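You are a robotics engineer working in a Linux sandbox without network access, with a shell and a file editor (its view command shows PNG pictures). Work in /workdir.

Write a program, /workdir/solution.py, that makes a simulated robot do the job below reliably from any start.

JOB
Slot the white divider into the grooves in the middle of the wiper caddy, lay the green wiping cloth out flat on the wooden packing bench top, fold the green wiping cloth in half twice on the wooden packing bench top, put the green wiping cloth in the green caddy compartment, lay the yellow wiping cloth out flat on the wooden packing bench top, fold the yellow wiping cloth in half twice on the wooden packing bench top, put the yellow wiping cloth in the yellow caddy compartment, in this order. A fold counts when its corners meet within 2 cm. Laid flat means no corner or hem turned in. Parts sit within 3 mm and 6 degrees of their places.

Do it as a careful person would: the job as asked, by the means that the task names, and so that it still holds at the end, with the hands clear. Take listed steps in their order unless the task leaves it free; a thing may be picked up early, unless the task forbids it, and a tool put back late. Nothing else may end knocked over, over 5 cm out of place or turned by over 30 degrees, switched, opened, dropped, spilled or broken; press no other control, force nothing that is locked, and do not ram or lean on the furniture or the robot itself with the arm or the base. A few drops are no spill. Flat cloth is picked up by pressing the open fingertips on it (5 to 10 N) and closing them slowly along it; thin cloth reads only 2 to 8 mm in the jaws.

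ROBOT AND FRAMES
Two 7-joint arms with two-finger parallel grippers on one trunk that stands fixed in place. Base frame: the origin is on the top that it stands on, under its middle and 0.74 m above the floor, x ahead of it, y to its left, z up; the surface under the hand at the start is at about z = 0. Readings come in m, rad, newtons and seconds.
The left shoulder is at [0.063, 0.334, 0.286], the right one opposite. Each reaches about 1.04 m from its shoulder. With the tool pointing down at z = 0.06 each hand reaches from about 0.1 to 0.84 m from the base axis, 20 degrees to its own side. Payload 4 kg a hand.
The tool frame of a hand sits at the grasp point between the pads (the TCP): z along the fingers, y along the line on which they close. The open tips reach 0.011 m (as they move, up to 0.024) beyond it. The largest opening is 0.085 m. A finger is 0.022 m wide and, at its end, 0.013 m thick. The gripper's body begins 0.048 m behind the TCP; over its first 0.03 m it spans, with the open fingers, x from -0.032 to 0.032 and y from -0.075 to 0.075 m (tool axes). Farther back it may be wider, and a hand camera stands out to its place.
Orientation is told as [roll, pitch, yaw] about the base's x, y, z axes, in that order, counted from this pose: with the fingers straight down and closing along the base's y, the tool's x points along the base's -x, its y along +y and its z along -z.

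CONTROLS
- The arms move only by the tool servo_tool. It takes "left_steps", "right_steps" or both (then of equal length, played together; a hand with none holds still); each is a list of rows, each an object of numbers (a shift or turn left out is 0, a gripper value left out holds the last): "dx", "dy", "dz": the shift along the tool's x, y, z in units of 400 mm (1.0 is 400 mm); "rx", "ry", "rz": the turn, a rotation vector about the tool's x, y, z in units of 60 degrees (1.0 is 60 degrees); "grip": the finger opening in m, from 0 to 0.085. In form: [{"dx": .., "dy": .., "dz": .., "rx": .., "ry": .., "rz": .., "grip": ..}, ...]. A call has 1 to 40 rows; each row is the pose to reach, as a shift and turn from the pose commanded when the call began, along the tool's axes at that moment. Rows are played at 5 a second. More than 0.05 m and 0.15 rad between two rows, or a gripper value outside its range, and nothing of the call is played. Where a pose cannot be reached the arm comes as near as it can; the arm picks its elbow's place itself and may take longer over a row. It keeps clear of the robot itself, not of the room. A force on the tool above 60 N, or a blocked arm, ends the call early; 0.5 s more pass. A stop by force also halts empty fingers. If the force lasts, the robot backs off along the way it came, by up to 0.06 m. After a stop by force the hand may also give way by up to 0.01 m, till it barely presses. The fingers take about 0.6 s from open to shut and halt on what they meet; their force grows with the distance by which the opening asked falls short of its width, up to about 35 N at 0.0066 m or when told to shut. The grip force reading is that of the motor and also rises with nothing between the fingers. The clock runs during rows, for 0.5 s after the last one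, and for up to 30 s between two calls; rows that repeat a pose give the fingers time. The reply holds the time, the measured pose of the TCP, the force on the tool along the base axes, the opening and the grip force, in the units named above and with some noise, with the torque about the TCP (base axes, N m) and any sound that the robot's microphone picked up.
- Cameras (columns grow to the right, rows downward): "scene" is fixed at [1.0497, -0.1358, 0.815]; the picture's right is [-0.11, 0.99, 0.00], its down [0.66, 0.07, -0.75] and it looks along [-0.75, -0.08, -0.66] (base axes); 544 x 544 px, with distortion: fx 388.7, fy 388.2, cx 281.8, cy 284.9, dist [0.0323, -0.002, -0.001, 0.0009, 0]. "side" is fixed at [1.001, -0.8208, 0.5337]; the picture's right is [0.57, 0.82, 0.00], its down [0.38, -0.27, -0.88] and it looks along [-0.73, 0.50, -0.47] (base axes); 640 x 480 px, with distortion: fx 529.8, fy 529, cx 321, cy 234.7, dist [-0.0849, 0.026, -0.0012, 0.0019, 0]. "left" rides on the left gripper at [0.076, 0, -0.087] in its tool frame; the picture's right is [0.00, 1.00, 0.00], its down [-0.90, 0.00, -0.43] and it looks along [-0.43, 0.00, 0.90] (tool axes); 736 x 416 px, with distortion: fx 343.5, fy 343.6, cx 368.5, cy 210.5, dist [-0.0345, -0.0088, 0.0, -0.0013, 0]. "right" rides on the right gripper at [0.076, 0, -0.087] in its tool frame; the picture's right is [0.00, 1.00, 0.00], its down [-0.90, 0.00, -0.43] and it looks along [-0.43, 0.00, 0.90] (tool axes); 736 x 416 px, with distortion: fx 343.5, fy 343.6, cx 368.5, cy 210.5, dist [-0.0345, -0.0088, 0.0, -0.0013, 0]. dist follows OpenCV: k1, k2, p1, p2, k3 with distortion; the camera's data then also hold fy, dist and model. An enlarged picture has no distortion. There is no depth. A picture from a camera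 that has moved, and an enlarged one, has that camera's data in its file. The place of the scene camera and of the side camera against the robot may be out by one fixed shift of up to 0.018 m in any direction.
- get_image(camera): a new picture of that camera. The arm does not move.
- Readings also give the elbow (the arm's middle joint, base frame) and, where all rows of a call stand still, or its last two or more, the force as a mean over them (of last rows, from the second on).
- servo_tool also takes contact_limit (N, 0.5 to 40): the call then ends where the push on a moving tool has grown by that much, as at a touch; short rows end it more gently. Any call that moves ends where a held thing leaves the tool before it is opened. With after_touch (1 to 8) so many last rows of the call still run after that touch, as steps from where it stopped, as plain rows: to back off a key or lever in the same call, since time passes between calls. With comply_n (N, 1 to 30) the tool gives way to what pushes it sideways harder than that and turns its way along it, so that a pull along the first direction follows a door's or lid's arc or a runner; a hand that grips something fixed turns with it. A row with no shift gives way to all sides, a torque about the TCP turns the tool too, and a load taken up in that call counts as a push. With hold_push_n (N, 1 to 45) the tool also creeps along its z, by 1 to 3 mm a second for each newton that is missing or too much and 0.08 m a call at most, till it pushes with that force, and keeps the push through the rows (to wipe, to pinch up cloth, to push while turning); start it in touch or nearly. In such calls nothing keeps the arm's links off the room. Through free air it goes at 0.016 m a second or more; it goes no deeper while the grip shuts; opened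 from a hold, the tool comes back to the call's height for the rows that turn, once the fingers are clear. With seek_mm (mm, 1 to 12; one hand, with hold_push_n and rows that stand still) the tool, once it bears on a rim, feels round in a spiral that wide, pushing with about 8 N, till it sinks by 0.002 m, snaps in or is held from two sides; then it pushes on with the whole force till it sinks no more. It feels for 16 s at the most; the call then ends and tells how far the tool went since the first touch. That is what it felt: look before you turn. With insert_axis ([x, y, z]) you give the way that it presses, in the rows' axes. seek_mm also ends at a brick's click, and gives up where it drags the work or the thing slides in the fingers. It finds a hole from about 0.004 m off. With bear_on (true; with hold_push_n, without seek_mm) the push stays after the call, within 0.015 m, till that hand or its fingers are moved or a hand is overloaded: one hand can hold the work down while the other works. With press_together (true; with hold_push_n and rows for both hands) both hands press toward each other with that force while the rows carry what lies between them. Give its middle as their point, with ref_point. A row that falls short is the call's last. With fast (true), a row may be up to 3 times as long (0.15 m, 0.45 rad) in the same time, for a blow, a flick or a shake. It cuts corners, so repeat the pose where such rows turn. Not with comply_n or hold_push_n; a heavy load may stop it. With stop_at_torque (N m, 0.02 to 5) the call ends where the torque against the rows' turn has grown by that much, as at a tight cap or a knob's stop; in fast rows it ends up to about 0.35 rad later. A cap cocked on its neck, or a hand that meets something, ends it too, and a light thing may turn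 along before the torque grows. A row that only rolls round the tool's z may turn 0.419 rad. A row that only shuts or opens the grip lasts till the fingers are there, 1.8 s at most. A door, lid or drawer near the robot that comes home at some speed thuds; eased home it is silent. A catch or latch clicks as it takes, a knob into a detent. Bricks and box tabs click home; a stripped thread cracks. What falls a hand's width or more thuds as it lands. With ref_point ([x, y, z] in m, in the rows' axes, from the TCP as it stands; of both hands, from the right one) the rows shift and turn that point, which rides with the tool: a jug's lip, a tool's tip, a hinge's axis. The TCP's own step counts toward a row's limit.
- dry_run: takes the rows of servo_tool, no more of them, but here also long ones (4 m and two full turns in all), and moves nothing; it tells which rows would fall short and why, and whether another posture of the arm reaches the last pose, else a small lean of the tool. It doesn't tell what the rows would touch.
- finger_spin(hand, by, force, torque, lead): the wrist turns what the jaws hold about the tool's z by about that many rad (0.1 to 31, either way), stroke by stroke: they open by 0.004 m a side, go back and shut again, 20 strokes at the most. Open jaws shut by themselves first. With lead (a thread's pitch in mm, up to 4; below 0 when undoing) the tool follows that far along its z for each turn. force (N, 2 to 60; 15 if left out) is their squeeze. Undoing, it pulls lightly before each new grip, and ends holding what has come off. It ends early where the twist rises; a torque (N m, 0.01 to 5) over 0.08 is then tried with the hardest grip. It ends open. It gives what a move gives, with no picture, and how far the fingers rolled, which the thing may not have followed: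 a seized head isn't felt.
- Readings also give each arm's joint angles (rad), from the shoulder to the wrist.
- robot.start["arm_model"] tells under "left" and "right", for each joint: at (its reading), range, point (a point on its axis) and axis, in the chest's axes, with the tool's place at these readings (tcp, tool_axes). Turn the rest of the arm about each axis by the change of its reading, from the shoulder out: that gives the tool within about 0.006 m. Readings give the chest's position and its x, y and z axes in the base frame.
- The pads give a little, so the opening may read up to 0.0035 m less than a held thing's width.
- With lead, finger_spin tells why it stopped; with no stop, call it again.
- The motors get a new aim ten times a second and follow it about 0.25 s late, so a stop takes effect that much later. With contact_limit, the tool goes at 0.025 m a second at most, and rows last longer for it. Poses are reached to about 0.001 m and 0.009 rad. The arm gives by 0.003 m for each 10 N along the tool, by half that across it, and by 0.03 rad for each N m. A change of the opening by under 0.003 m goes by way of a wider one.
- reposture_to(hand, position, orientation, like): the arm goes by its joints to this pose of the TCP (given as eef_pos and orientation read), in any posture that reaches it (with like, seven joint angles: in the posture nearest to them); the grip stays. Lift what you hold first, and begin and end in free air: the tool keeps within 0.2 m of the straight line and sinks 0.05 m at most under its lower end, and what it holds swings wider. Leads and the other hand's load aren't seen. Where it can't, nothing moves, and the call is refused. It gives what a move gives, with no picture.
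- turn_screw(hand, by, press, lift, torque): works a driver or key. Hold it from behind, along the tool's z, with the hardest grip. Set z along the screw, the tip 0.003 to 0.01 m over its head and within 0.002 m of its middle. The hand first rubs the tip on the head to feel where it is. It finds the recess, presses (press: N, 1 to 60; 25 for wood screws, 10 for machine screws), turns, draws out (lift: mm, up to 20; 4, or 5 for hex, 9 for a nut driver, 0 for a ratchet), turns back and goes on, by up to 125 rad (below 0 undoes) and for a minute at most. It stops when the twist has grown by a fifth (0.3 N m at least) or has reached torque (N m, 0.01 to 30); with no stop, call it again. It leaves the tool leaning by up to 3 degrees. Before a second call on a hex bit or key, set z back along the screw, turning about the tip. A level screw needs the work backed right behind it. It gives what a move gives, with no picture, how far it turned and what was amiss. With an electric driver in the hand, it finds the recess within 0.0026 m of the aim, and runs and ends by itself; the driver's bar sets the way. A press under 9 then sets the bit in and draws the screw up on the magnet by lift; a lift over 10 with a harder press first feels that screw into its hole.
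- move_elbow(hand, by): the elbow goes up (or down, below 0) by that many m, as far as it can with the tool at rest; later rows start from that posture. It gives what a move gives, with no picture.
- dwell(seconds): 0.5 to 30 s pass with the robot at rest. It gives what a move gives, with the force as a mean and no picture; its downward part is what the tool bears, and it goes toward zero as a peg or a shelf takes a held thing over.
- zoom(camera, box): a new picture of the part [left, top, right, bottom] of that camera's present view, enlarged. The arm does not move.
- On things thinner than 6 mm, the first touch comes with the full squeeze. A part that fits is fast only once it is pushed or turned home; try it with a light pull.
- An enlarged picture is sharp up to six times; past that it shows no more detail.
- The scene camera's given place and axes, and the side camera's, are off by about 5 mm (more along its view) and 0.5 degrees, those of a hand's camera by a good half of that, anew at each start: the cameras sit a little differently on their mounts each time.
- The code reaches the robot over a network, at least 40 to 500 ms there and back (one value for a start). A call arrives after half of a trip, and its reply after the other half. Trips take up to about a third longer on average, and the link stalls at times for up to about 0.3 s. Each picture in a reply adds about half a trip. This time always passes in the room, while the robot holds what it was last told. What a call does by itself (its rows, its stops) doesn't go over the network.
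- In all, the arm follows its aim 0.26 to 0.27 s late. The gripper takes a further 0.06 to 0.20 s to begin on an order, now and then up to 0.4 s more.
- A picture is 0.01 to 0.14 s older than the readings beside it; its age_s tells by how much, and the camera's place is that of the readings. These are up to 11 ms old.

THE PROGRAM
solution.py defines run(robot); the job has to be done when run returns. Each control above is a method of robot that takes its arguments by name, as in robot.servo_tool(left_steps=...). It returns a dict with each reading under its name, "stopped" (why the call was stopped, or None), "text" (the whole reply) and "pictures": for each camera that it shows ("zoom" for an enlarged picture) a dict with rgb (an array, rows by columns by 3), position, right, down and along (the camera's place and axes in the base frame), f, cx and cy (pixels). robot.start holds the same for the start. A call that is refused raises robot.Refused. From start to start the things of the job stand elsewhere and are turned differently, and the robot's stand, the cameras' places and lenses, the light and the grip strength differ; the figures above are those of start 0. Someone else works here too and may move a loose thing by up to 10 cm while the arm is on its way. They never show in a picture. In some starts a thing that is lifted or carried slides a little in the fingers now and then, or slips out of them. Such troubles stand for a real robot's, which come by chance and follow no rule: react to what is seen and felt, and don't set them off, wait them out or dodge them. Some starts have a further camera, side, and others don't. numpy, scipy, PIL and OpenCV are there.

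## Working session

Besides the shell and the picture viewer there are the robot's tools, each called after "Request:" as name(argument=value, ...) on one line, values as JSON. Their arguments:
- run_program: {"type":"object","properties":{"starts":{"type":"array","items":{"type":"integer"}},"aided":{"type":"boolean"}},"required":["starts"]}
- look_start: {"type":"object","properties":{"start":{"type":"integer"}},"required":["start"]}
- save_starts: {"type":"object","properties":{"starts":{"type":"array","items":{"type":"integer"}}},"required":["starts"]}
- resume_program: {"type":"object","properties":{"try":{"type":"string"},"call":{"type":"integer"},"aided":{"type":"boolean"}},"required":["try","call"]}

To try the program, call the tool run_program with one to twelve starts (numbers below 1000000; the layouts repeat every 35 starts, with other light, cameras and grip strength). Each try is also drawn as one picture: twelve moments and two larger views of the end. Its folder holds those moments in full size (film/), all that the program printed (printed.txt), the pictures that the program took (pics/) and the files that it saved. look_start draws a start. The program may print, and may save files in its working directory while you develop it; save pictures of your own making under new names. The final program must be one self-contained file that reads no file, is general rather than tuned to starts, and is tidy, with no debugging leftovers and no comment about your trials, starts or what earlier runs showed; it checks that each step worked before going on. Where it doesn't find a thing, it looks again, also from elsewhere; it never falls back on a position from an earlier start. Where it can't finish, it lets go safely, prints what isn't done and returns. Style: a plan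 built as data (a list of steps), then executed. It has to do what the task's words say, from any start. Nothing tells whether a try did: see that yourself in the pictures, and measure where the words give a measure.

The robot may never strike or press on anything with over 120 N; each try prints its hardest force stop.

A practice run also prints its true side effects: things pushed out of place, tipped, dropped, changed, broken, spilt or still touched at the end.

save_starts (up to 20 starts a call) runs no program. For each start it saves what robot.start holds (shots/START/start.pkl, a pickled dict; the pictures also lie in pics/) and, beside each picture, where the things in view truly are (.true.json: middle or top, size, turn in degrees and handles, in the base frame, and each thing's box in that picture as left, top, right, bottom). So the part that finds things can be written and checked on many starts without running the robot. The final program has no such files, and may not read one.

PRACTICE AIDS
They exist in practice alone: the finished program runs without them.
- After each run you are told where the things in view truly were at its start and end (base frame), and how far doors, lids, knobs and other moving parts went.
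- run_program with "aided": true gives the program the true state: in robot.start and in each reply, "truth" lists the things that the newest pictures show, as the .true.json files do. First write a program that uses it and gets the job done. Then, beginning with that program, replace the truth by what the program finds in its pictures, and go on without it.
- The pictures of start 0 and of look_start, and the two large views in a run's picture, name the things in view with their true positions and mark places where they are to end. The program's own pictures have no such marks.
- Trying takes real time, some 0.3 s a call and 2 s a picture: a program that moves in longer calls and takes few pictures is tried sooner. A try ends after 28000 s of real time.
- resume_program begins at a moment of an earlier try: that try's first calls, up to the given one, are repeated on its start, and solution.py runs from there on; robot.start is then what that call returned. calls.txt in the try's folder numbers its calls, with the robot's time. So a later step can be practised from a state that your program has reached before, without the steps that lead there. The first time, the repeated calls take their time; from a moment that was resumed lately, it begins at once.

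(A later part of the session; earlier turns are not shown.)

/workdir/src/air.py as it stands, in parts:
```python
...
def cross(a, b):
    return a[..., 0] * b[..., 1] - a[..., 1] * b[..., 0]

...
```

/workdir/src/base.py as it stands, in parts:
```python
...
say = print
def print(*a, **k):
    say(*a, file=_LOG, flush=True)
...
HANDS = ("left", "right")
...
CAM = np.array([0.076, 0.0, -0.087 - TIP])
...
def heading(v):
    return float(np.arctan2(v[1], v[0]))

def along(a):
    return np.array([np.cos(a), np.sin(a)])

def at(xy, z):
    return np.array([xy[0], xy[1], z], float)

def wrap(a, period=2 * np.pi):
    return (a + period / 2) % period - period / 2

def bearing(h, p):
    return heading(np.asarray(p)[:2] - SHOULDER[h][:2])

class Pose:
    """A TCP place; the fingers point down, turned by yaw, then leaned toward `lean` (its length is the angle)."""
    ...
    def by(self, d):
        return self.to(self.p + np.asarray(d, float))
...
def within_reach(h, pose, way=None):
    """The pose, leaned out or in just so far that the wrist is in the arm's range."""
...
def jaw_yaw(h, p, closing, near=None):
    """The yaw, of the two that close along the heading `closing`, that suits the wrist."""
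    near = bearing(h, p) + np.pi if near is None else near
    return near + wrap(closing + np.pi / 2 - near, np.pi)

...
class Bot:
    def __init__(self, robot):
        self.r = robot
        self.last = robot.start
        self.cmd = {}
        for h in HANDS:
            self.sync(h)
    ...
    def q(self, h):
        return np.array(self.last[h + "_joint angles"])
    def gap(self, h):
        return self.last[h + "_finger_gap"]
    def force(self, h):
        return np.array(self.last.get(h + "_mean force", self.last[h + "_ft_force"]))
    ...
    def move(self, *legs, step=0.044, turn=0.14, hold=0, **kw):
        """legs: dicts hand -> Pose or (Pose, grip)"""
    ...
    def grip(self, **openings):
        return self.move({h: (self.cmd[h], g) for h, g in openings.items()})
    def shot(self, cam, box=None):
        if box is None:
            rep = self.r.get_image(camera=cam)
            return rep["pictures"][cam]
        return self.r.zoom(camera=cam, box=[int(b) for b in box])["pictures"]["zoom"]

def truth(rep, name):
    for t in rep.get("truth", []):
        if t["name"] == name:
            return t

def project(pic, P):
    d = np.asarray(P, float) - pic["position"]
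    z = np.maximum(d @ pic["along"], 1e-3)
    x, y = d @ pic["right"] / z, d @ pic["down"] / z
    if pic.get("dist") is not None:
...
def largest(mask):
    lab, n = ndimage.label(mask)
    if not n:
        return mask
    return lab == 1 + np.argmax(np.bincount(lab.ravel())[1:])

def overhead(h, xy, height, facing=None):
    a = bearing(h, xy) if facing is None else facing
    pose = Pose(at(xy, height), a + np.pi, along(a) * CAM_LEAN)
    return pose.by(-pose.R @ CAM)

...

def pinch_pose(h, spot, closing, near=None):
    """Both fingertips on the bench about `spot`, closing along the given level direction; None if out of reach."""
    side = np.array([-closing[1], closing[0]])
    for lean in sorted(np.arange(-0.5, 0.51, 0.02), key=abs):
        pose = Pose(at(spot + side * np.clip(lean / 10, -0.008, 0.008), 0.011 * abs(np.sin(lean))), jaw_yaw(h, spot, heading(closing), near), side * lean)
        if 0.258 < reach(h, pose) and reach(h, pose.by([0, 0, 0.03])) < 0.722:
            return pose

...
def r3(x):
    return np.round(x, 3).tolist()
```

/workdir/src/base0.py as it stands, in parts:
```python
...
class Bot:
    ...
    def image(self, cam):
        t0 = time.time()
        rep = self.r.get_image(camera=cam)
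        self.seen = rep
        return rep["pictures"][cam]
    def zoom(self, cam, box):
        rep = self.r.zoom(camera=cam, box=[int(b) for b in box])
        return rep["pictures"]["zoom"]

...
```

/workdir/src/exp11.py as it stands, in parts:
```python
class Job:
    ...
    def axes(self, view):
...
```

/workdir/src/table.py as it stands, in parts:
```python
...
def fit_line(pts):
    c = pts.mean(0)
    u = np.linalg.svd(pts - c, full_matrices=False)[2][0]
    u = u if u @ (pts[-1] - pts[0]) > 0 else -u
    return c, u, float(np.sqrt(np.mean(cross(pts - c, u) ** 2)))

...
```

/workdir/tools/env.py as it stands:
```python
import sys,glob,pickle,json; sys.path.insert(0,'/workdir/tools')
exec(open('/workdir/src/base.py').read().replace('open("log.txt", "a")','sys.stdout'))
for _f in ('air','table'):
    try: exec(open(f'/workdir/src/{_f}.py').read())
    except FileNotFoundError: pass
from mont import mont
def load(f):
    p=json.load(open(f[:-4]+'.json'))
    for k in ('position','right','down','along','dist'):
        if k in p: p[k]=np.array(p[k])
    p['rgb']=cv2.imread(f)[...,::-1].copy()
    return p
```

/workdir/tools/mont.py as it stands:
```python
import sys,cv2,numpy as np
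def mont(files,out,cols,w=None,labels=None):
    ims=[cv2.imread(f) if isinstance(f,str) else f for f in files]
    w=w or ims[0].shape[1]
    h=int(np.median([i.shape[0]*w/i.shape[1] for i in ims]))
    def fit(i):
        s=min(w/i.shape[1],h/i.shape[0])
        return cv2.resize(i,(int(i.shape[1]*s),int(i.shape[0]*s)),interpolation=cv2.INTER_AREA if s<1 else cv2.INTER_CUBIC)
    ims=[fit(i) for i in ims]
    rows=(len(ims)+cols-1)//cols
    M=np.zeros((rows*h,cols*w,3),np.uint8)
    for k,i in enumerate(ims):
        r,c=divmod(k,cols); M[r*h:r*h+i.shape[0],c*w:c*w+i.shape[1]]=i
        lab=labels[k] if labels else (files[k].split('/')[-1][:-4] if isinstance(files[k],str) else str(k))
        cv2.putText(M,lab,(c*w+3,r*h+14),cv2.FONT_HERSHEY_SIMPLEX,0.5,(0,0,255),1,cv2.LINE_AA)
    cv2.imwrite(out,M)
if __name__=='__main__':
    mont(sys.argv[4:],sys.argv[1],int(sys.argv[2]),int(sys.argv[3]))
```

View /workdir/view/a.png

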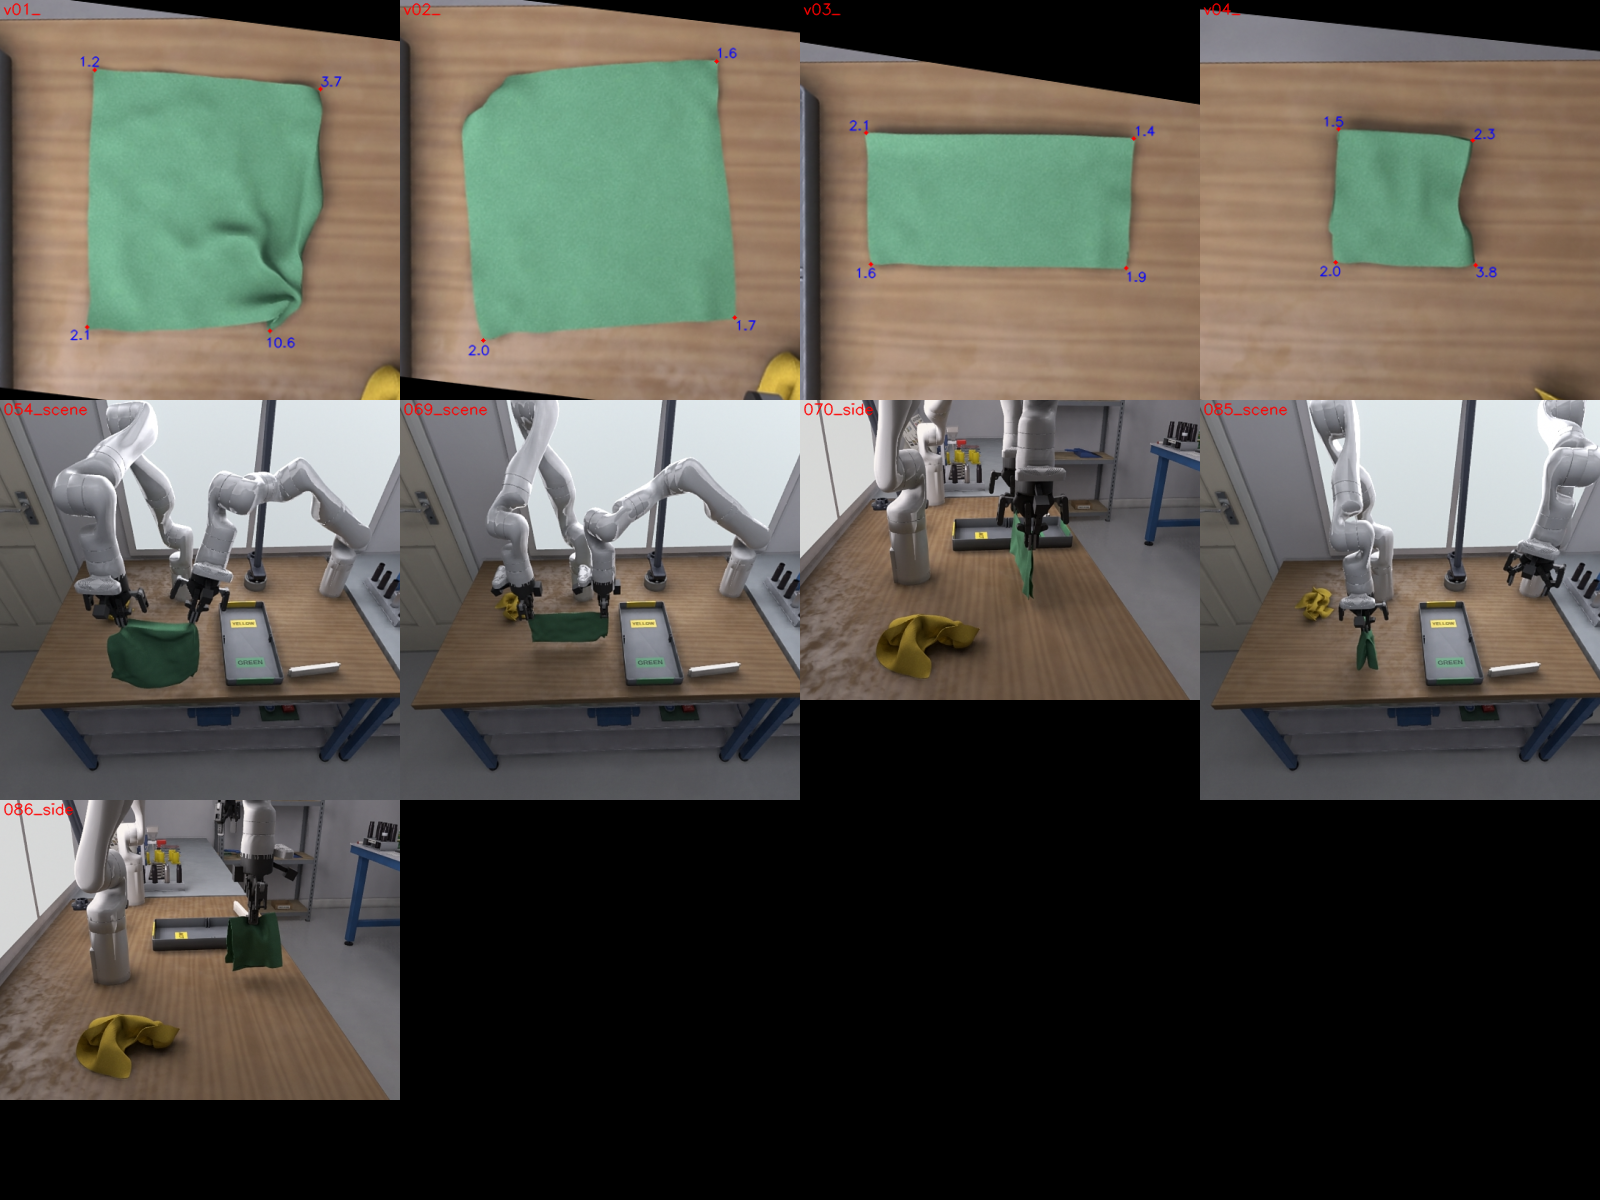

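```bash
cd /workdir
cat > src/exp13.py <<'EOF'
def eye(h, xy, height, facing, lean=0.24):
    pose = Pose(at(xy, height), facing + np.pi, along(facing) * lean)
    return pose.by(-pose.R @ CAM)

def run(robot):
    b = Bot(robot)
    print(b.cmd["left"].yaw, b.cmd["right"].yaw)
    b.move({"left": eye("left", [0.35, 0.22], 0.6, 0), "right": eye("right", [0.33, -0.45], 0.6, 0)})
    b.shot("left"); b.shot("right")
    print(b.q("left"), b.q("right"))
    C = np.array(truth(b.last, "wiper caddy")["centre"])
    for facing in (np.pi / 2, -np.pi / 2):
        b.move({"left": eye("left", C, 0.34, facing)}, hold=1)
        b.shot("left")
        print(b.q("left"))
    def divider():
        D = truth(b.last, "white divider"); print(b.last["time_s"], D)
        return np.array(D["centre"]), np.radians(D["yaw"])
    D, a = divider()
    n = bearing("left", D)
    f = n + wrap(a + np.pi / 2 - n, np.pi)
    b.move({"left": eye("left", D, 0.34, f)}, hold=1)
    b.shot("left")
    D, a = divider()
    yaw = jaw_yaw("left", D, a + np.pi / 2)
    g = Pose(at(D, 0.012), yaw)
    b.move({"left": (g.by([0, 0, 0.12]), 0.045)}, hold=1)
    b.shot("left")
    D, a = divider()
    g = Pose(at(D, 0.012), jaw_yaw("left", D, a + np.pi / 2, yaw))
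    b.move({"left": g.by([0, 0, 0.035])}, {"left": g}, step=0.02)
    b.grip(left=0)
    print("gap", b.gap("left"), b.last["left_finger_force"]); divider()
    s = Pose(at(C, 0.016), jaw_yaw("left", C, 0))
    try:
        b.move({"left": g.by([0, 0, 0.055])}, {"left": s.by([0, 0, 0.051])}, {"left": s.by([0, 0, 0.042])}, hold=1, step=0.03)
    except Slipped:
        b.r.dwell(seconds=1); b.last = b.r.get_image(camera="left"); print("SLIPPED", truth(b.last, "white divider")); return
    b.shot("left"); divider()
    b.move({"left": s.by([0, 0, -0.004])}, contact_limit=8)
    print("in", b.last["stopped"], r3(b.cmd["left"].p), b.force("left")); divider()
    b.move({"left": (b.cmd["left"], 0.035)}, {"left": b.cmd["left"].by([0, 0, 0.08])})
    b.move({"left": (eye("left", C, 0.34, -np.pi / 2), 0.085)})
    b.shot("left"); divider()
EOF
cat src/base.py src/exp13.py > solution.py
```

```text
(no output)
```

Request:
run_program(starts=[0,2,4,8,9,13,14,17], aided=true)

```text
start 0: the program crashed; ended at 7 s after 4 calls; force stops 0; side effects: none; picture: runs/020_start0/film.png
truly, at the start (base frame, m): white divider middle [0.409, 0.117, 0.018], turned -48.0 degrees; green wiping cloth middle [0.433, -0.723, 0.016]; wooden packing bench top top [0.17, -0.225, 0.0], turned -90.0 degrees; green caddy compartment top [0.44, -0.085, 0.004], turned 90.0 degrees; yellow wiping cloth middle [0.128, -0.664, 0.022]; yellow caddy compartment top [0.25, -0.085, 0.004], turned 90.0 degrees; wiper caddy middle [0.345, -0.085, 0.02], turned 90.0 degrees
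truly, at the end (base frame, m): white divider middle [0.409, 0.117, 0.018], turned -48.0 degrees; green wiping cloth middle [0.433, -0.723, 0.016]; wooden packing bench top top [0.17, -0.225, 0.0], turned -90.0 degrees; green caddy compartment top [0.44, -0.085, 0.004], turned 90.0 degrees; yellow wiping cloth middle [0.128, -0.664, 0.022]; yellow caddy compartment top [0.25, -0.085, 0.004], turned 90.0 degrees
Traceback (most recent call last):
  File "solution.py", line 265, in run
    C = np.array(truth(b.last, "wiper caddy")["centre"])
                 ~~~~~~~~~~~~~~~~~~~~~~~~~~~~^^^^^^^^^^
TypeError: 'NoneType' object is not subscriptable

start 2: the program crashed; ended at 8 s after 4 calls; force stops 0; side effects: none; picture: runs/020_start2/film.png
truly, at the start (base frame, m): white divider middle [0.364, 0.065, 0.018], turned 8.0 degrees; green wiping cloth middle [0.444, -0.721, 0.02]; wooden packing bench top top [0.17, -0.225, 0.0], turned -90.0 degrees; green caddy compartment top [0.44, -0.085, 0.004], turned 90.0 degrees; yellow wiping cloth middle [0.168, -0.684, 0.021]; yellow caddy compartment top [0.25, -0.085, 0.004], turned 90.0 degrees; wiper caddy middle [0.345, -0.085, 0.02], turned 90.0 degrees
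truly, at the end (base frame, m): white divider middle [0.364, 0.065, 0.018], turned 8.0 degrees; green wiping cloth middle [0.444, -0.721, 0.02]; wooden packing bench top top [0.17, -0.225, 0.0], turned -90.0 degrees; green caddy compartment top [0.44, -0.085, 0.004], turned 90.0 degrees; yellow wiping cloth middle [0.168, -0.684, 0.021]; yellow caddy compartment top [0.25, -0.085, 0.004], turned 90.0 degrees
Traceback (most recent call last):
  File "solution.py", line 265, in run
    C = np.array(truth(b.last, "wiper caddy")["centre"])
                 ~~~~~~~~~~~~~~~~~~~~~~~~~~~~^^^^^^^^^^
TypeError: 'NoneType' object is not subscriptable

start 4: the program crashed; ended at 7 s after 4 calls; force stops 0; side effects: none; picture: runs/020_start4/film.png
truly, at the start (base frame, m): white divider middle [0.397, 0.141, 0.018], turned 62.0 degrees; green wiping cloth middle [0.387, -0.598, 0.02]; wooden packing bench top top [0.17, -0.225, 0.0], turned -90.0 degrees; green caddy compartment top [0.44, -0.085, 0.004], turned 90.0 degrees; yellow wiping cloth middle [0.102, -0.608, 0.016]; yellow caddy compartment top [0.25, -0.085, 0.004], turned 90.0 degrees; wiper caddy middle [0.345, -0.085, 0.02], turned 90.0 degrees
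truly, at the end (base frame, m): white divider middle [0.397, 0.141, 0.018], turned 62.0 degrees; green wiping cloth middle [0.387, -0.598, 0.02]; wooden packing bench top top [0.17, -0.225, 0.0], turned -90.0 degrees; green caddy compartment top [0.44, -0.085, 0.004], turned 90.0 degrees; yellow wiping cloth middle [0.102, -0.608, 0.016]; yellow caddy compartment top [0.25, -0.085, 0.004], turned 90.0 degrees
Traceback (most recent call last):
  File "solution.py", line 265, in run
    C = np.array(truth(b.last, "wiper caddy")["centre"])
                 ~~~~~~~~~~~~~~~~~~~~~~~~~~~~^^^^^^^^^^
TypeError: 'NoneType' object is not subscriptable

start 8: the program crashed; ended at 6 s after 4 calls; force stops 0; side effects: none; picture: runs/020_start8/film.png
truly, at the start (base frame, m): white divider middle [0.415, 0.525, 0.018], turned 48.0 degrees; green wiping cloth middle [0.404, -0.317, 0.016]; wooden packing bench top top [0.17, 0.175, 0.0], turned -90.0 degrees; green caddy compartment top [0.44, 0.315, 0.004], turned 90.0 degrees; yellow wiping cloth middle [0.132, -0.185, 0.021]; yellow caddy compartment top [0.25, 0.315, 0.004], turned 90.0 degrees; wiper caddy middle [0.345, 0.315, 0.02], turned 90.0 degrees
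truly, at the end (base frame, m): white divider middle [0.415, 0.525, 0.018], turned 48.0 degrees; green wiping cloth middle [0.404, -0.317, 0.016]; wooden packing bench top top [0.17, 0.175, 0.0], turned -90.0 degrees; green caddy compartment top [0.44, 0.315, 0.004], turned 90.0 degrees; yellow wiping cloth middle [0.132, -0.185, 0.021]; yellow caddy compartment top [0.25, 0.315, 0.004], turned 90.0 degrees
Traceback (most recent call last):
  File "solution.py", line 265, in run
    C = np.array(truth(b.last, "wiper caddy")["centre"])
                 ~~~~~~~~~~~~~~~~~~~~~~~~~~~~^^^^^^^^^^
TypeError: 'NoneType' object is not subscriptable

start 9: the program crashed; ended at 6 s after 4 calls; force stops 0; side effects: none; picture: runs/020_start9/film.png
truly, at the start (base frame, m): white divider middle [0.322, 0.161, 0.018], turned 14.0 degrees; green wiping cloth middle [0.395, -0.728, 0.021]; wooden packing bench top top [0.17, -0.225, 0.0], turned -90.0 degrees; green caddy compartment top [0.44, -0.085, 0.004], turned 90.0 degrees; yellow wiping cloth middle [0.138, -0.714, 0.02]; yellow caddy compartment top [0.25, -0.085, 0.004], turned 90.0 degrees; wiper caddy middle [0.345, -0.085, 0.02], turned 90.0 degrees
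truly, at the end (base frame, m): white divider middle [0.322, 0.161, 0.018], turned 14.0 degrees; green wiping cloth middle [0.395, -0.728, 0.021]; wooden packing bench top top [0.17, -0.225, 0.0], turned -90.0 degrees; green caddy compartment top [0.44, -0.085, 0.004], turned 90.0 degrees; yellow wiping cloth middle [0.138, -0.714, 0.02]; yellow caddy compartment top [0.25, -0.085, 0.004], turned 90.0 degrees
Traceback (most recent call last):
  File "solution.py", line 265, in run
    C = np.array(truth(b.last, "wiper caddy")["centre"])
                 ~~~~~~~~~~~~~~~~~~~~~~~~~~~~^^^^^^^^^^
TypeError: 'NoneType' object is not subscriptable

start 13: the program crashed; ended at 7 s after 4 calls; force stops 0; side effects: none; picture: runs/020_start13/film.png
truly, at the start (base frame, m): white divider middle [0.315, 0.132, 0.018], turned 119.0 degrees; green wiping cloth middle [0.386, -0.621, 0.018]; wooden packing bench top top [0.17, -0.225, 0.0], turned -90.0 degrees; green caddy compartment top [0.44, -0.085, 0.004], turned 90.0 degrees; yellow wiping cloth middle [0.18, -0.673, 0.018]; yellow caddy compartment top [0.25, -0.085, 0.004], turned 90.0 degrees; wiper caddy middle [0.345, -0.085, 0.02], turned 90.0 degrees
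truly, at the end (base frame, m): white divider middle [0.315, 0.132, 0.018], turned 119.0 degrees; green wiping cloth middle [0.386, -0.621, 0.018]; wooden packing bench top top [0.17, -0.225, 0.0], turned -90.0 degrees; green caddy compartment top [0.44, -0.085, 0.004], turned 90.0 degrees; yellow wiping cloth middle [0.18, -0.673, 0.018]; yellow caddy compartment top [0.25, -0.085, 0.004], turned 90.0 degrees
Traceback (most recent call last):
  File "solution.py", line 265, in run
    C = np.array(truth(b.last, "wiper caddy")["centre"])
                 ~~~~~~~~~~~~~~~~~~~~~~~~~~~~^^^^^^^^^^
TypeError: 'NoneType' object is not subscriptable

start 14: the program crashed; ended at 7 s after 4 calls; force stops 0; side effects: none; picture: runs/020_start14/film.png
truly, at the start (base frame, m): white divider middle [0.321, 0.529, 0.018], turned -72.0 degrees; green wiping cloth middle [0.409, -0.253, 0.019]; wooden packing bench top top [0.17, 0.175, 0.0], turned -90.0 degrees; green caddy compartment top [0.44, 0.315, 0.004], turned 90.0 degrees; yellow wiping cloth middle [0.167, -0.218, 0.018]; yellow caddy compartment top [0.25, 0.315, 0.004], turned 90.0 degrees; wiper caddy middle [0.345, 0.315, 0.02], turned 90.0 degrees
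truly, at the end (base frame, m): white divider middle [0.321, 0.529, 0.018], turned -72.0 degrees; green wiping cloth middle [0.409, -0.253, 0.019]; wooden packing bench top top [0.17, 0.175, 0.0], turned -90.0 degrees; green caddy compartment top [0.44, 0.315, 0.004], turned 90.0 degrees; yellow wiping cloth middle [0.167, -0.218, 0.018]; yellow caddy compartment top [0.25, 0.315, 0.004], turned 90.0 degrees
Traceback (most recent call last):
  File "solution.py", line 265, in run
    C = np.array(truth(b.last, "wiper caddy")["centre"])
                 ~~~~~~~~~~~~~~~~~~~~~~~~~~~~^^^^^^^^^^
TypeError: 'NoneType' object is not subscriptable

start 17: the program crashed; ended at 6 s after 4 calls; force stops 0; side effects: none; picture: runs/020_start17/film.png
truly, at the start (base frame, m): white divider middle [0.326, 0.141, 0.018], turned -82.0 degrees; green wiping cloth middle [0.382, -0.607, 0.021]; wooden packing bench top top [0.17, -0.225, 0.0], turned -90.0 degrees; green caddy compartment top [0.44, -0.085, 0.004], turned 90.0 degrees; yellow wiping cloth middle [0.112, -0.649, 0.02]; yellow caddy compartment top [0.25, -0.085, 0.004], turned 90.0 degrees; wiper caddy middle [0.345, -0.085, 0.02], turned 90.0 degrees
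truly, at the end (base frame, m): white divider middle [0.326, 0.141, 0.018], turned -82.0 degrees; green wiping cloth middle [0.382, -0.607, 0.021]; wooden packing bench top top [0.17, -0.225, 0.0], turned -90.0 degrees; green caddy compartment top [0.44, -0.085, 0.004], turned 90.0 degrees; yellow wiping cloth middle [0.112, -0.649, 0.02]; yellow caddy compartment top [0.25, -0.085, 0.004], turned 90.0 degrees
Traceback (most recent call last):
  File "solution.py", line 265, in run
    C = np.array(truth(b.last, "wiper caddy")["centre"])
                 ~~~~~~~~~~~~~~~~~~~~~~~~~~~~^^^^^^^^^^
TypeError: 'NoneType' object is not subscriptable
```

```bash
cd /workdir; for d in runs/020_*; do echo == $d; sed -e "s/'name': 'white divider', //; s/'size': \[0.178, 0.016, 0.036\], //; s/, 'foot_top_z.*//; s/stopped in row.*got/stop/" $d/log.txt | tail -n +5 | cut -c1-150; done; head -4 runs/020_start{0,8}/log.txt; R=runs/020_start2/pics; python3 tools/mont.py view/a.png 3 540 $(ls $R/*.png | grep -v 000_)
```

```text
== runs/020_start0
== runs/020_start13
== runs/020_start14
== runs/020_start17
== runs/020_start2
== runs/020_start4
== runs/020_start8
== runs/020_start9
==> runs/020_start0/log.txt <==
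0.0 0.0
[ 0.799 -0.25   0.134  1.478  0.18   1.714 -0.623] [-0.038 -0.307  0.374  1.497  0.017  1.71   0.414]

==> runs/020_start8/log.txt <==
0.0 6.283185307179586
[-0.182 -0.274 -0.459  1.464 -0.052  1.691 -0.291] [-0.712 -0.26  -0.003  1.487 -0.159  1.73   0.67 ]
```

```bash
cd /workdir && python3 tools/mont.py view/a.png 4 400 $(for s in 0 2 8 14 9 13; do ls runs/020_start$s/pics/*.png | grep -v 000_; done)
```

```text
(no output)
```

View /workdir/view/a.png

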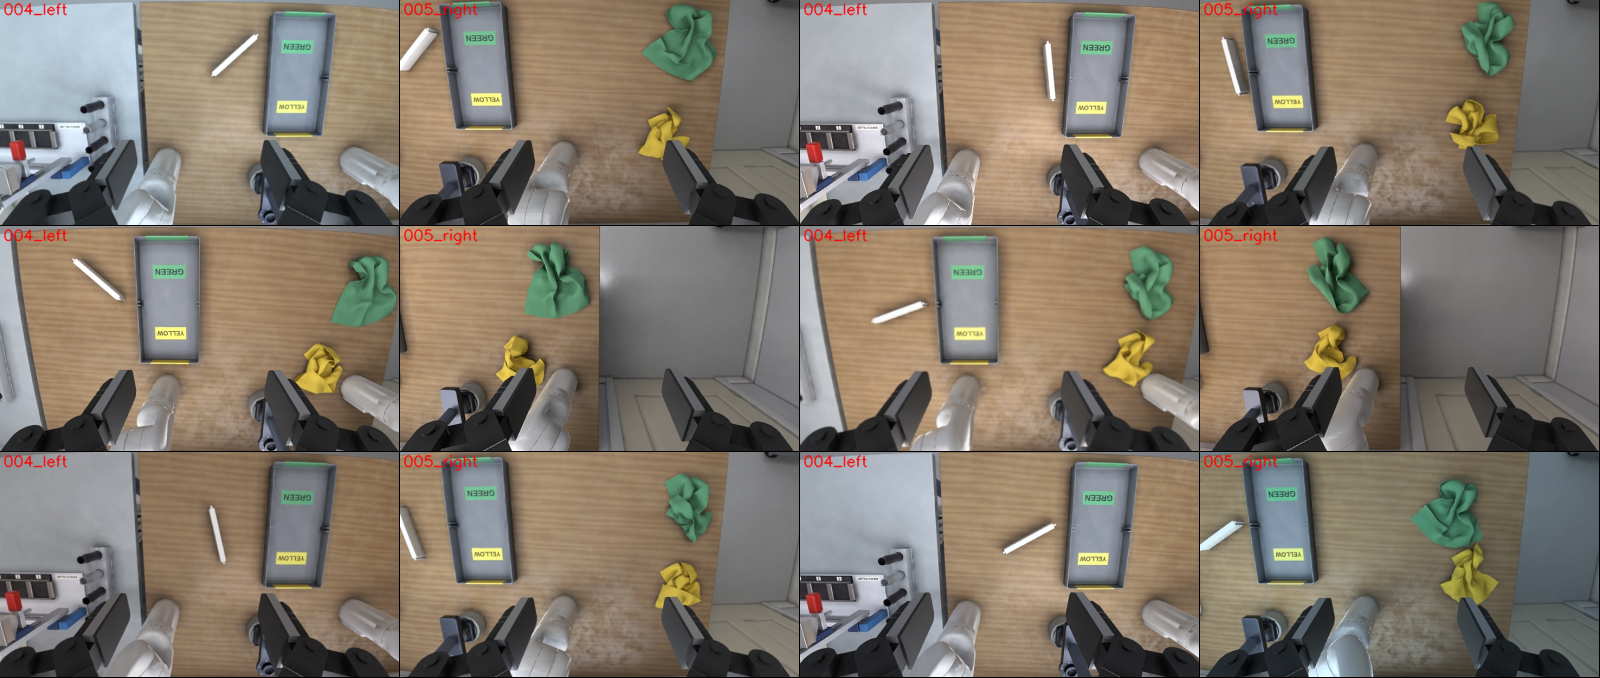

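```bash
cd /workdir && python3 - <<'EOF'
exec(open('tools/env.py').read())
def wood(p,y0=-0.8,y1=0.35):
    g=np.mgrid[0.15:0.55:0.01,y0:y1:0.01,0:1].reshape(3,-1).T
    g=g[(g-p['position'])@p['along']>0.05]
    u=np.round(project(p,g)).astype(int); H,W=p['rgb'].shape[:2]
    u=u[(u>=0).all(1)&(u[:,0]<W)&(u[:,1]<H)]
    c=np.log(cv2.blur(p['rgb'],(3,3))[u[:,1],u[:,0]].astype(float)+4)
    ch=np.c_[c[:,1]-c[:,0],c[:,1]-c[:,2]]
    m=np.median(ch,0)
    for _ in range(5): m=ch[np.linalg.norm(ch-m,axis=1)<0.12].mean(0)
    return m.round(2),int(np.exp(np.median(c[:,1])))
for f in sorted(glob.glob('runs/012_start2/pics/*zoom.png'))+sorted(glob.glob('runs/012_start2/pics/*left.png'))[::5]: print(f[-14:],wood(load(f)),end='; ')
print()
for d in sorted(glob.glob('runs/020_start*')):
    print(d[-7:],[wood(load(f),*((-0.4,0.75) if d[-2:] in('t8','14') else (-0.8,0.35))) for f in sorted(glob.glob(d+'/pics/*_right.png'))+sorted(glob.glob(d+'/pics/*_left.png'))[1:]])
EOF
```

```text
s/002_zoom.png (array([-0.17,  0.22]), 117)
s/017_zoom.png (array([-0.18,  0.23]), 129)
s/032_zoom.png (array([-0.18,  0.23]), 129)
s/101_zoom.png (array([-0.18,  0.23]), 130)
s/112_zoom.png (array([-0.18,  0.23]), 127)
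s/120_zoom.png (array([-0.18,  0.23]), 127)
s/000_left.png (array([-0.2 ,  0.26]), 133)
s/041_left.png (array([-0.21,  0.26]), 103)
s/053_left.png (array([-0.21,  0.26]), 103)
s/072_left.png (array([-0.21,  0.25]), 110)
s/084_left.png (array([-0.21,  0.26]), 105)

_start0 [(array([-0.18,  0.24]), 119), (array([-0.18,  0.23]), 130), (array([-0.11,  0.2 ]), 151)]
start13 [(array([-0.07,  0.2 ]), 133), (array([-0.07,  0.19]), 127), (array([-0.17,  0.23]), 139)]
start14 [(array([-0.21,  0.28]), 126), (array([-0.2 ,  0.27]), 131), (array([-0.2 ,  0.26]), 142)]
start17 [(array([-0.22,  0.26]), 124), (array([-0.21,  0.25]), 133), (array([-0.15,  0.24]), 145)]
_start2 [(array([-0.18,  0.24]), 138), (array([-0.17,  0.23]), 130), (array([-0.19,  0.24]), 144)]
_start4 [(array([-0.15,  0.22]), 131), (array([-0.15,  0.21]), 126), (array([-0.14,  0.22]), 135)]
_start8 [(array([-0.19,  0.25]), 119), (array([-0.18,  0.24]), 143), (array([-0.19,  0.24]), 136)]
_start9 [(array([-0.17,  0.22]), 139), (array([-0.16,  0.22]), 136), (array([-0.19,  0.25]), 118)]
```

```bash
cd /workdir && cat > src/caddy.py <<'EOF'

CADDY = np.array([0.372, 0.186])
RIM = 0.04
DIVIDER = np.array([0.178, 0.016, 0.036])
WOOD = np.array([-0.19, 0.25])

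def chroma(rgb):
    r, g, b = np.moveaxis(np.log(rgb.astype(np.float32) + 4), -1, 0)
    return np.stack([g - r, g - b], -1)

class Map:
    """A picture redrawn as a map of a level plane; its columns run along `angle`, its rows a quarter turn to the left."""
    def __init__(self, pic, centre, z, half, step=0.001, angle=0.0):
        self.centre, self.step = np.array(centre[:2], float), step
        self.axes = np.array([along(angle), along(angle + np.pi / 2)])
        self.middle = np.round(np.broadcast_to(half, 2) / step)
        cells = np.stack(np.meshgrid(*(np.arange(2 * n + 1) for n in self.middle)), -1)
        self.xy = self.place(cells)
        u = project(pic, np.dstack([self.xy, np.full(cells.shape[:2], z)])).astype(np.float32)
        rows, cols = pic["rgb"].shape[:2]
        self.seen = (u[..., 0] > 1) & (u[..., 0] < cols - 2) & (u[..., 1] > 1) & (u[..., 1] < rows - 2)
        self.rgb = cv2.remap(pic["rgb"], u[..., 0], u[..., 1], cv2.INTER_LINEAR)
    def place(self, cell):
        return self.centre + (np.asarray(cell, float) - self.middle) * self.step @ self.axes
    def sample(self, image, xy):
        cell = (np.asarray(xy) - self.centre) @ self.axes.T / self.step + self.middle
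        return ndimage.map_coordinates(image.astype(np.float32), [cell[..., 1], cell[..., 0]], order=1, mode="nearest")
    def wood(self):
        return (np.linalg.norm(chroma(cv2.blur(self.rgb, (3, 3))) - WOOD, axis=-1) < 0.15) & self.seen
    def mean(self, image, size, shift=(0, 0)):
        """For each cell, the mean of the image over a box of that size, that far from the cell."""
        box = cv2.blur(image.astype(np.float32), tuple(int(round(s / self.step)) | 1 for s in size))
        return ndimage.shift(box, -np.round(np.array(shift[::-1]) / self.step), order=0)

def white_balance(pic, centre):
    """Gains that give the bench top its usual colour."""
    bench = Map(pic, centre, 0, (0.18, 0.3), 0.004)
    tints = chroma(bench.rgb)[bench.seen]
    tints = tints[tints[:, 1] - tints[:, 0] > 0.2]
    mode = np.median(tints, 0)
    for _ in range(5):
        mode = tints[np.linalg.norm(tints - mode, axis=1) < 0.1].mean(0)
    red, blue = np.exp(mode - WOOD)
    return np.array([red, 1, blue]) / max(red, 1, blue)

def best_match(pic, centre, z, half, score, angles):
    """The best (score, place, angle) of a score that is worked out on maps turned by each angle."""
    found = []
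    for a in angles:
        m = Map(pic, centre, z, half, 0.003, a)
        s = score(m)
        cell = np.unravel_index(s.argmax(), s.shape)
        found.append((float(s[cell]), m.xy[cell], a))
    return max(found, key=lambda f: f[0])

def caddy_score(m):
    wood = m.wood()
    inside = m.mean(m.seen & ~wood, CADDY - 0.02)
    flanks = [m.mean(wood, (CADDY[0], 0.012), (0, s * (CADDY[1] / 2 + 0.02))) for s in (1, -1)]
    ends = [m.mean(wood, (0.009, CADDY[1]), (s * (CADDY[0] / 2 + 0.012), 0)) for s in (1, -1)]
    return inside * (0.7 * np.minimum(*flanks) + 0.15 * sum(ends))

def measure_caddy(pic, centre, angle):
    """The middle and direction of the rim's outline, in a picture taken from above its middle."""
    for _ in range(3):
        m = Map(pic, centre, RIM, CADDY / 2 + 0.03, 0.0005, angle)
        warm = chroma(m.rgb) @ [-1, 1]
        across = np.arange(0.02, -0.02, -0.00025)
        def edge(axis, sign, places):
            found = []
            for t in places:
                xy = m.centre + m.axes[axis] * sign * (CADDY[axis] / 2 + across[:, None, None]) + m.axes[1 - axis] * (t + np.arange(-4, 5)[:, None] * 0.001)
                profile = m.sample(warm, xy).mean(1)
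                fall = -ndimage.gaussian_filter1d(profile, 3, order=1)
                k = int(np.clip(fall.argmax(), 8, len(fall) - 9))
                weight = np.maximum(fall[k - 8:k + 9] - 0.3 * fall[k], 0)
                found.append(sign * (across[k - 8:k + 9] @ weight / (weight.sum() + 1e-9)))
            return np.array(found)
        places = np.r_[-0.16:-0.03:0.02, 0.04:0.17:0.02]
        sides = (edge(1, 1, places) + edge(1, -1, places)) / 2
        ends = [np.median(edge(0, s, (-0.074, -0.066, 0.066, 0.074))) for s in (1, -1)]
        slope = np.median((sides[7:] - sides[:7]) / (places[7:] - places[:7]))
        centre = m.centre + m.axes[0] * np.mean(ends) + m.axes[1] * np.median(sides - slope * places)
        angle += slope
    return centre, angle, ends[0] - ends[1]

def whiteness(m):
    return m.rgb.min(-1).astype(np.float32) * m.seen

def divider_score(m):
    white = whiteness(m)
    core = m.mean(white, (0.03, 0.008))
    lift = core - np.maximum(*(m.mean(white, (0.03, 0.009), (0, s)) for s in (-0.036, 0.036)))
    parts = [m.mean(lift, (0, 0), (s, 0)) for s in (-0.06, -0.03, 0, 0.03, 0.06)]
    beyond = np.maximum(*(m.mean(lift, (0, 0), (s, 0)) for s in (-0.125, 0.125)))
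    return (np.min(parts, 0) + np.mean(parts, 0) - np.maximum(beyond, 0)) / 2

def measure_divider(pic, centre, angle, z=DIVIDER[2]):
    """The middle, direction, length and width of the divider's top face."""
    m = Map(pic, centre, z, (0.13, 0.06), 0.0005, angle)
    white = cv2.GaussianBlur(whiteness(m), (0, 0), 1)
    top = np.percentile(white[100:141, 160:361], 80)
    mask = largest(ndimage.binary_opening(white > 0.5 * top + 0.5 * np.median(white), iterations=3))
    pts = m.xy[mask]
    centre, u, _ = fit_line(pts)
    s, t = (pts - centre) @ u, cross(u, pts - centre)
    ends = np.percentile(s[np.abs(t) < 0.0015], [0.2, 99.8])
    return centre + u * ends.mean(), heading(u), ends[1] - ends[0], t[np.abs(s) < 0.06].std() * np.sqrt(12)
EOF
cat > /tmp/t.py <<'EOF'
exec(open('tools/env.py').read()); exec(open('src/caddy.py').read())
for d in sorted(glob.glob('runs/020_start*')):
    p=load(sorted(glob.glob(d+'/pics/*_left.png'))[1])
    t=time.time()
    g=white_balance(p,(0.35,0.1)); p['rgb']=(p['rgb']*g).astype(np.uint8)
    c=best_match(p,(0.35,0.15),RIM,0.55,caddy_score,np.radians(np.arange(-90,90,6)))
    v=best_match(p,c[1],0.03,0.5,divider_score,np.radians(np.arange(-90,90,5)))
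    m=measure_divider(p,v[1],v[2],0.03)
    print(d[-7:],r3(g),r3(c[0]),r3(c[1]),r3(c[2]),'|',round(v[0]),r3(v[1]),round(np.degrees(v[2])),r3(m[0]),round(np.degrees(m[1]),1),r3(m[2:]),round(time.time()-t,1))
EOF
python3 /tmp/t.py
```

```text
_start0 [1.0, 0.92, 0.863] 0.987 [0.347, -0.084] 0.0 | 113 [0.415, 0.11] -50 [0.408, 0.116] -48.3 [0.178, 0.017] 4.2
start13 [1.0, 0.971, 0.942] 1.0 [0.35, -0.087] 0.0 | 128 [0.321, 0.125] -60 [0.317, 0.13] 118.8 [0.18, 0.016] 4.4
start14 [0.985, 0.99, 1.0] 1.0 [0.347, 0.306] 0.0 | 136 [0.321, 0.526] -70 [0.319, 0.533] 108.2 [0.178, 0.019] 4.5
start17 [1.0, 0.953, 0.936] 0.987 [0.35, -0.084] 0.0 | 124 [0.328, 0.147] -80 [0.327, 0.142] 98.6 [0.177, 0.016] 4.8
_start2 [1.0, 0.997, 0.975] 1.0 [0.347, -0.081] 0.0 | 145 [0.373, 0.067] 10 [0.362, 0.068] -171.6 [0.178, 0.016] 4.6
_start4 [1.0, 0.947, 0.911] 0.994 [0.347, -0.084] 0.0 | 118 [0.391, 0.136] 60 [0.393, 0.143] 62.6 [0.176, 0.019] 4.5
_start8 [1.0, 1.0, 0.99] 1.0 [0.347, 0.306] 0.0 | 142 [0.421, 0.534] 50 [0.416, 0.529] -131.8 [0.179, 0.016] 4.7
_start9 [1.0, 0.995, 0.978] 0.998 [0.356, -0.081] 0.0 | 124 [0.336, 0.168] 15 [0.327, 0.166] -166.0 [0.179, 0.016] 4.6
```

```bash
cd /workdir && python3 - <<'EOF'
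s=open('src/base.py').read()
a=s.index("    def shot(self"); e=s.index("def truth(")
s=s[:a]+'''    def shot(self, cam, box=None):
        if box is None:
            rep = self.r.get_image(camera=cam)
            pic = rep["pictures"][cam]
        else:
            rep = self.r.zoom(camera=cam, box=[int(b) for b in box])
            pic = rep["pictures"]["zoom"]
        self.seen = rep
        axes = np.array([pic[k] for k in ("right", "down", "along")])
        return {**pic, "rgb": (pic["rgb"] * self.gains.get(cam, 1)).astype(np.uint8), "position": pic["position"] - self.bias.get(cam, np.zeros(3)) @ axes}
    def calibrate(self, cam, pic, error):
        """Takes up a level error in what that picture showed."""
        self.bias[cam] = self.bias.get(cam, 0) + np.array([pic[k] for k in ("right", "down", "along")]) @ at(error, 0)

'''+s[e:]
s=s.replace("        self.cmd = {}\n","        self.cmd, self.gains, self.bias = {}, {}, {}\n")
a=s.index("def overhead("); e=s.index("def pinch_pose")
s=s[:a]+'''def overhead(xy, height, facing, lean=0.24):
    """The pose that has the hand's camera at that height over xy, with the top of its picture toward `facing`."""
    pose = Pose(at(xy, height), facing + np.pi, along(facing) * lean)
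    return pose.by(-pose.R @ CAM)

'''+s[e:]
open('src/base.py','w').write(s)
s=open('src/table.py').read()
open('src/table_old.py','w').write(s)
EOF
cat > src/job1.py <<'EOF'

class Trouble(Exception):
    pass

class Job:
    def __init__(self, robot):
        self.b = Bot(robot)
        self.n = 0
    def t(self):
        return round(self.b.last["time_s"])
    def survey(self):
        b = self.b
        for dx, dy in ((0, 0), (0.05, -0.2), (0, 0.2)):
            spots = {"left": np.array([0.35 + dx, 0.22 + dy]), "right": np.array([0.33 + dx, -0.45 + dy])}
            b.move({h: (overhead(spots[h], 0.6, 0), 0.085) for h in HANDS})
            pics = {}
            for h in HANDS:
                b.gains[h] = 1
                pic = b.shot(h)
                b.gains[h] = white_balance(pic, (spots[h][0], spots[h][1] / 2))
                pics[h] = {**pic, "rgb": (pic["rgb"] * b.gains[h]).astype(np.uint8)}
            score, centre, angle = best_match(pics["left"], spots["left"], RIM, 0.55, caddy_score, np.radians(np.arange(-90, 90, 6)))
            if score > 0.7:
                break
        else:
            raise Trouble("the caddy was not found")
        self.pics = pics
        found = []
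        for side in (1, -1):
            b.move({"left": overhead(centre, 0.34, angle + side * np.pi / 2)}, hold=1)
            pic = b.shot("left")
            found.append(measure_caddy(pic, centre, angle))
        print("caddy", [np.round(np.r_[f[0], f[1], f[2]], 4).tolist() for f in found])
        self.caddy, self.angle = (found[0][0] + found[1][0]) / 2, (found[0][1] + found[1][1]) / 2
        b.calibrate("left", pic, found[1][0] - self.caddy)
    def find_divider(self, pic=None):
        b = self.b
        for shift in ((0, 0.1), (0.08, -0.1), (-0.05, 0.25)):
            if pic is None:
                b.move({"left": (within_reach("left", overhead(self.caddy + shift, 0.55, 0)), 0.085)})
                pic = b.shot("left")
            score, centre, angle = best_match(pic, self.caddy, 0.03, 0.48, divider_score, np.radians(np.arange(-90, 90, 5)))
            if score > 35:
                return centre, angle
            pic = None
        raise Trouble("the divider was not found")
    def size_up_divider(self, centre, angle, z=DIVIDER[2]):
        b = self.b
        out = bearing("left", centre)
        b.move({"left": (within_reach("left", overhead(centre, 0.34, out + wrap(angle + np.pi / 2 - out, np.pi))), 0.085)}, hold=1)
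        found = measure_divider(b.shot("left"), centre, angle, z)
        T = truth(b.seen, "white divider")
        print(f"[{self.t()}] divider", np.round(np.r_[found[0], np.degrees(found[1]), found[2:]], 4).tolist(), T and (T["centre"], T["yaw"], T["tilt"]))
        return found
    def slot_divider(self):
        b = self.b
        pic = self.pics["left"]
        for attempt in range(8):
            centre, angle, length, width = self.size_up_divider(*self.find_divider(pic))
            pic = None
            if abs(length - DIVIDER[0]) > 0.012:
                continue
            grab = Pose(at(centre, 0.012), jaw_yaw("left", centre, angle + np.pi / 2))
            b.move({"left": (grab.by([0, 0, 0.11]), 0.045)})
            again = measure_divider(b.shot("left"), centre, angle)
            print("again", np.round(np.r_[again[0], np.degrees(again[1]), again[2:]], 4).tolist())
            if np.linalg.norm(again[0] - centre) > 0.004 or abs(wrap(again[1] - angle, np.pi)) > 0.05:
                continue
            b.move({"left": grab.by([0, 0, 0.036])})
            if b.move({"left": grab}, contact_limit=5)["stopped"]:
                print("touched")
                b.move({"left": grab.by([0, 0, 0.11])})
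                continue
            b.grip(left=0)
            print("gap", b.gap("left"), b.last["left_finger_force"])
            slot = Pose(at(self.caddy, 0.016), jaw_yaw("left", self.caddy, self.angle))
            try:
                b.move({"left": grab.by([0, 0, 0.052])}, {"left": slot.by([0, 0, 0.048])}, {"left": slot.by([0, 0, 0.042])}, hold=1, step=0.03)
                b.shot("left"); print("held", truth(b.seen, "white divider"))
                b.move({"left": slot.by([0, 0, -0.004])}, contact_limit=8)
            except Slipped:
                b.r.dwell(seconds=1); b.shot("left"); print("SLIPPED", truth(b.seen, "white divider")); return
            print("in", bool(b.last["stopped"]), np.round(b.cmd["left"].p, 4), b.force("left"))
            b.move({"left": (b.cmd["left"], 0.035)}, {"left": b.cmd["left"].by([0, 0, 0.08])})
            self.size_up_divider(self.caddy, self.angle + np.pi / 2, RIM)
            return
EOF
cat > src/main_dev.py <<'EOF'

def run(robot):
    import traceback
    try:
        main(Job(robot))
    except Exception as e:
        print(traceback.format_exc()[-900:]); say("EXC", repr(e)[:150])
EOF
cat > src/exp14.py <<'EOF'
def main(job):
    job.survey()
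    job.slot_divider()
EOF
cat src/base.py src/air.py src/table.py src/caddy.py src/job1.py src/exp14.py src/main_dev.py > solution.py
```

```text
(no output)
```

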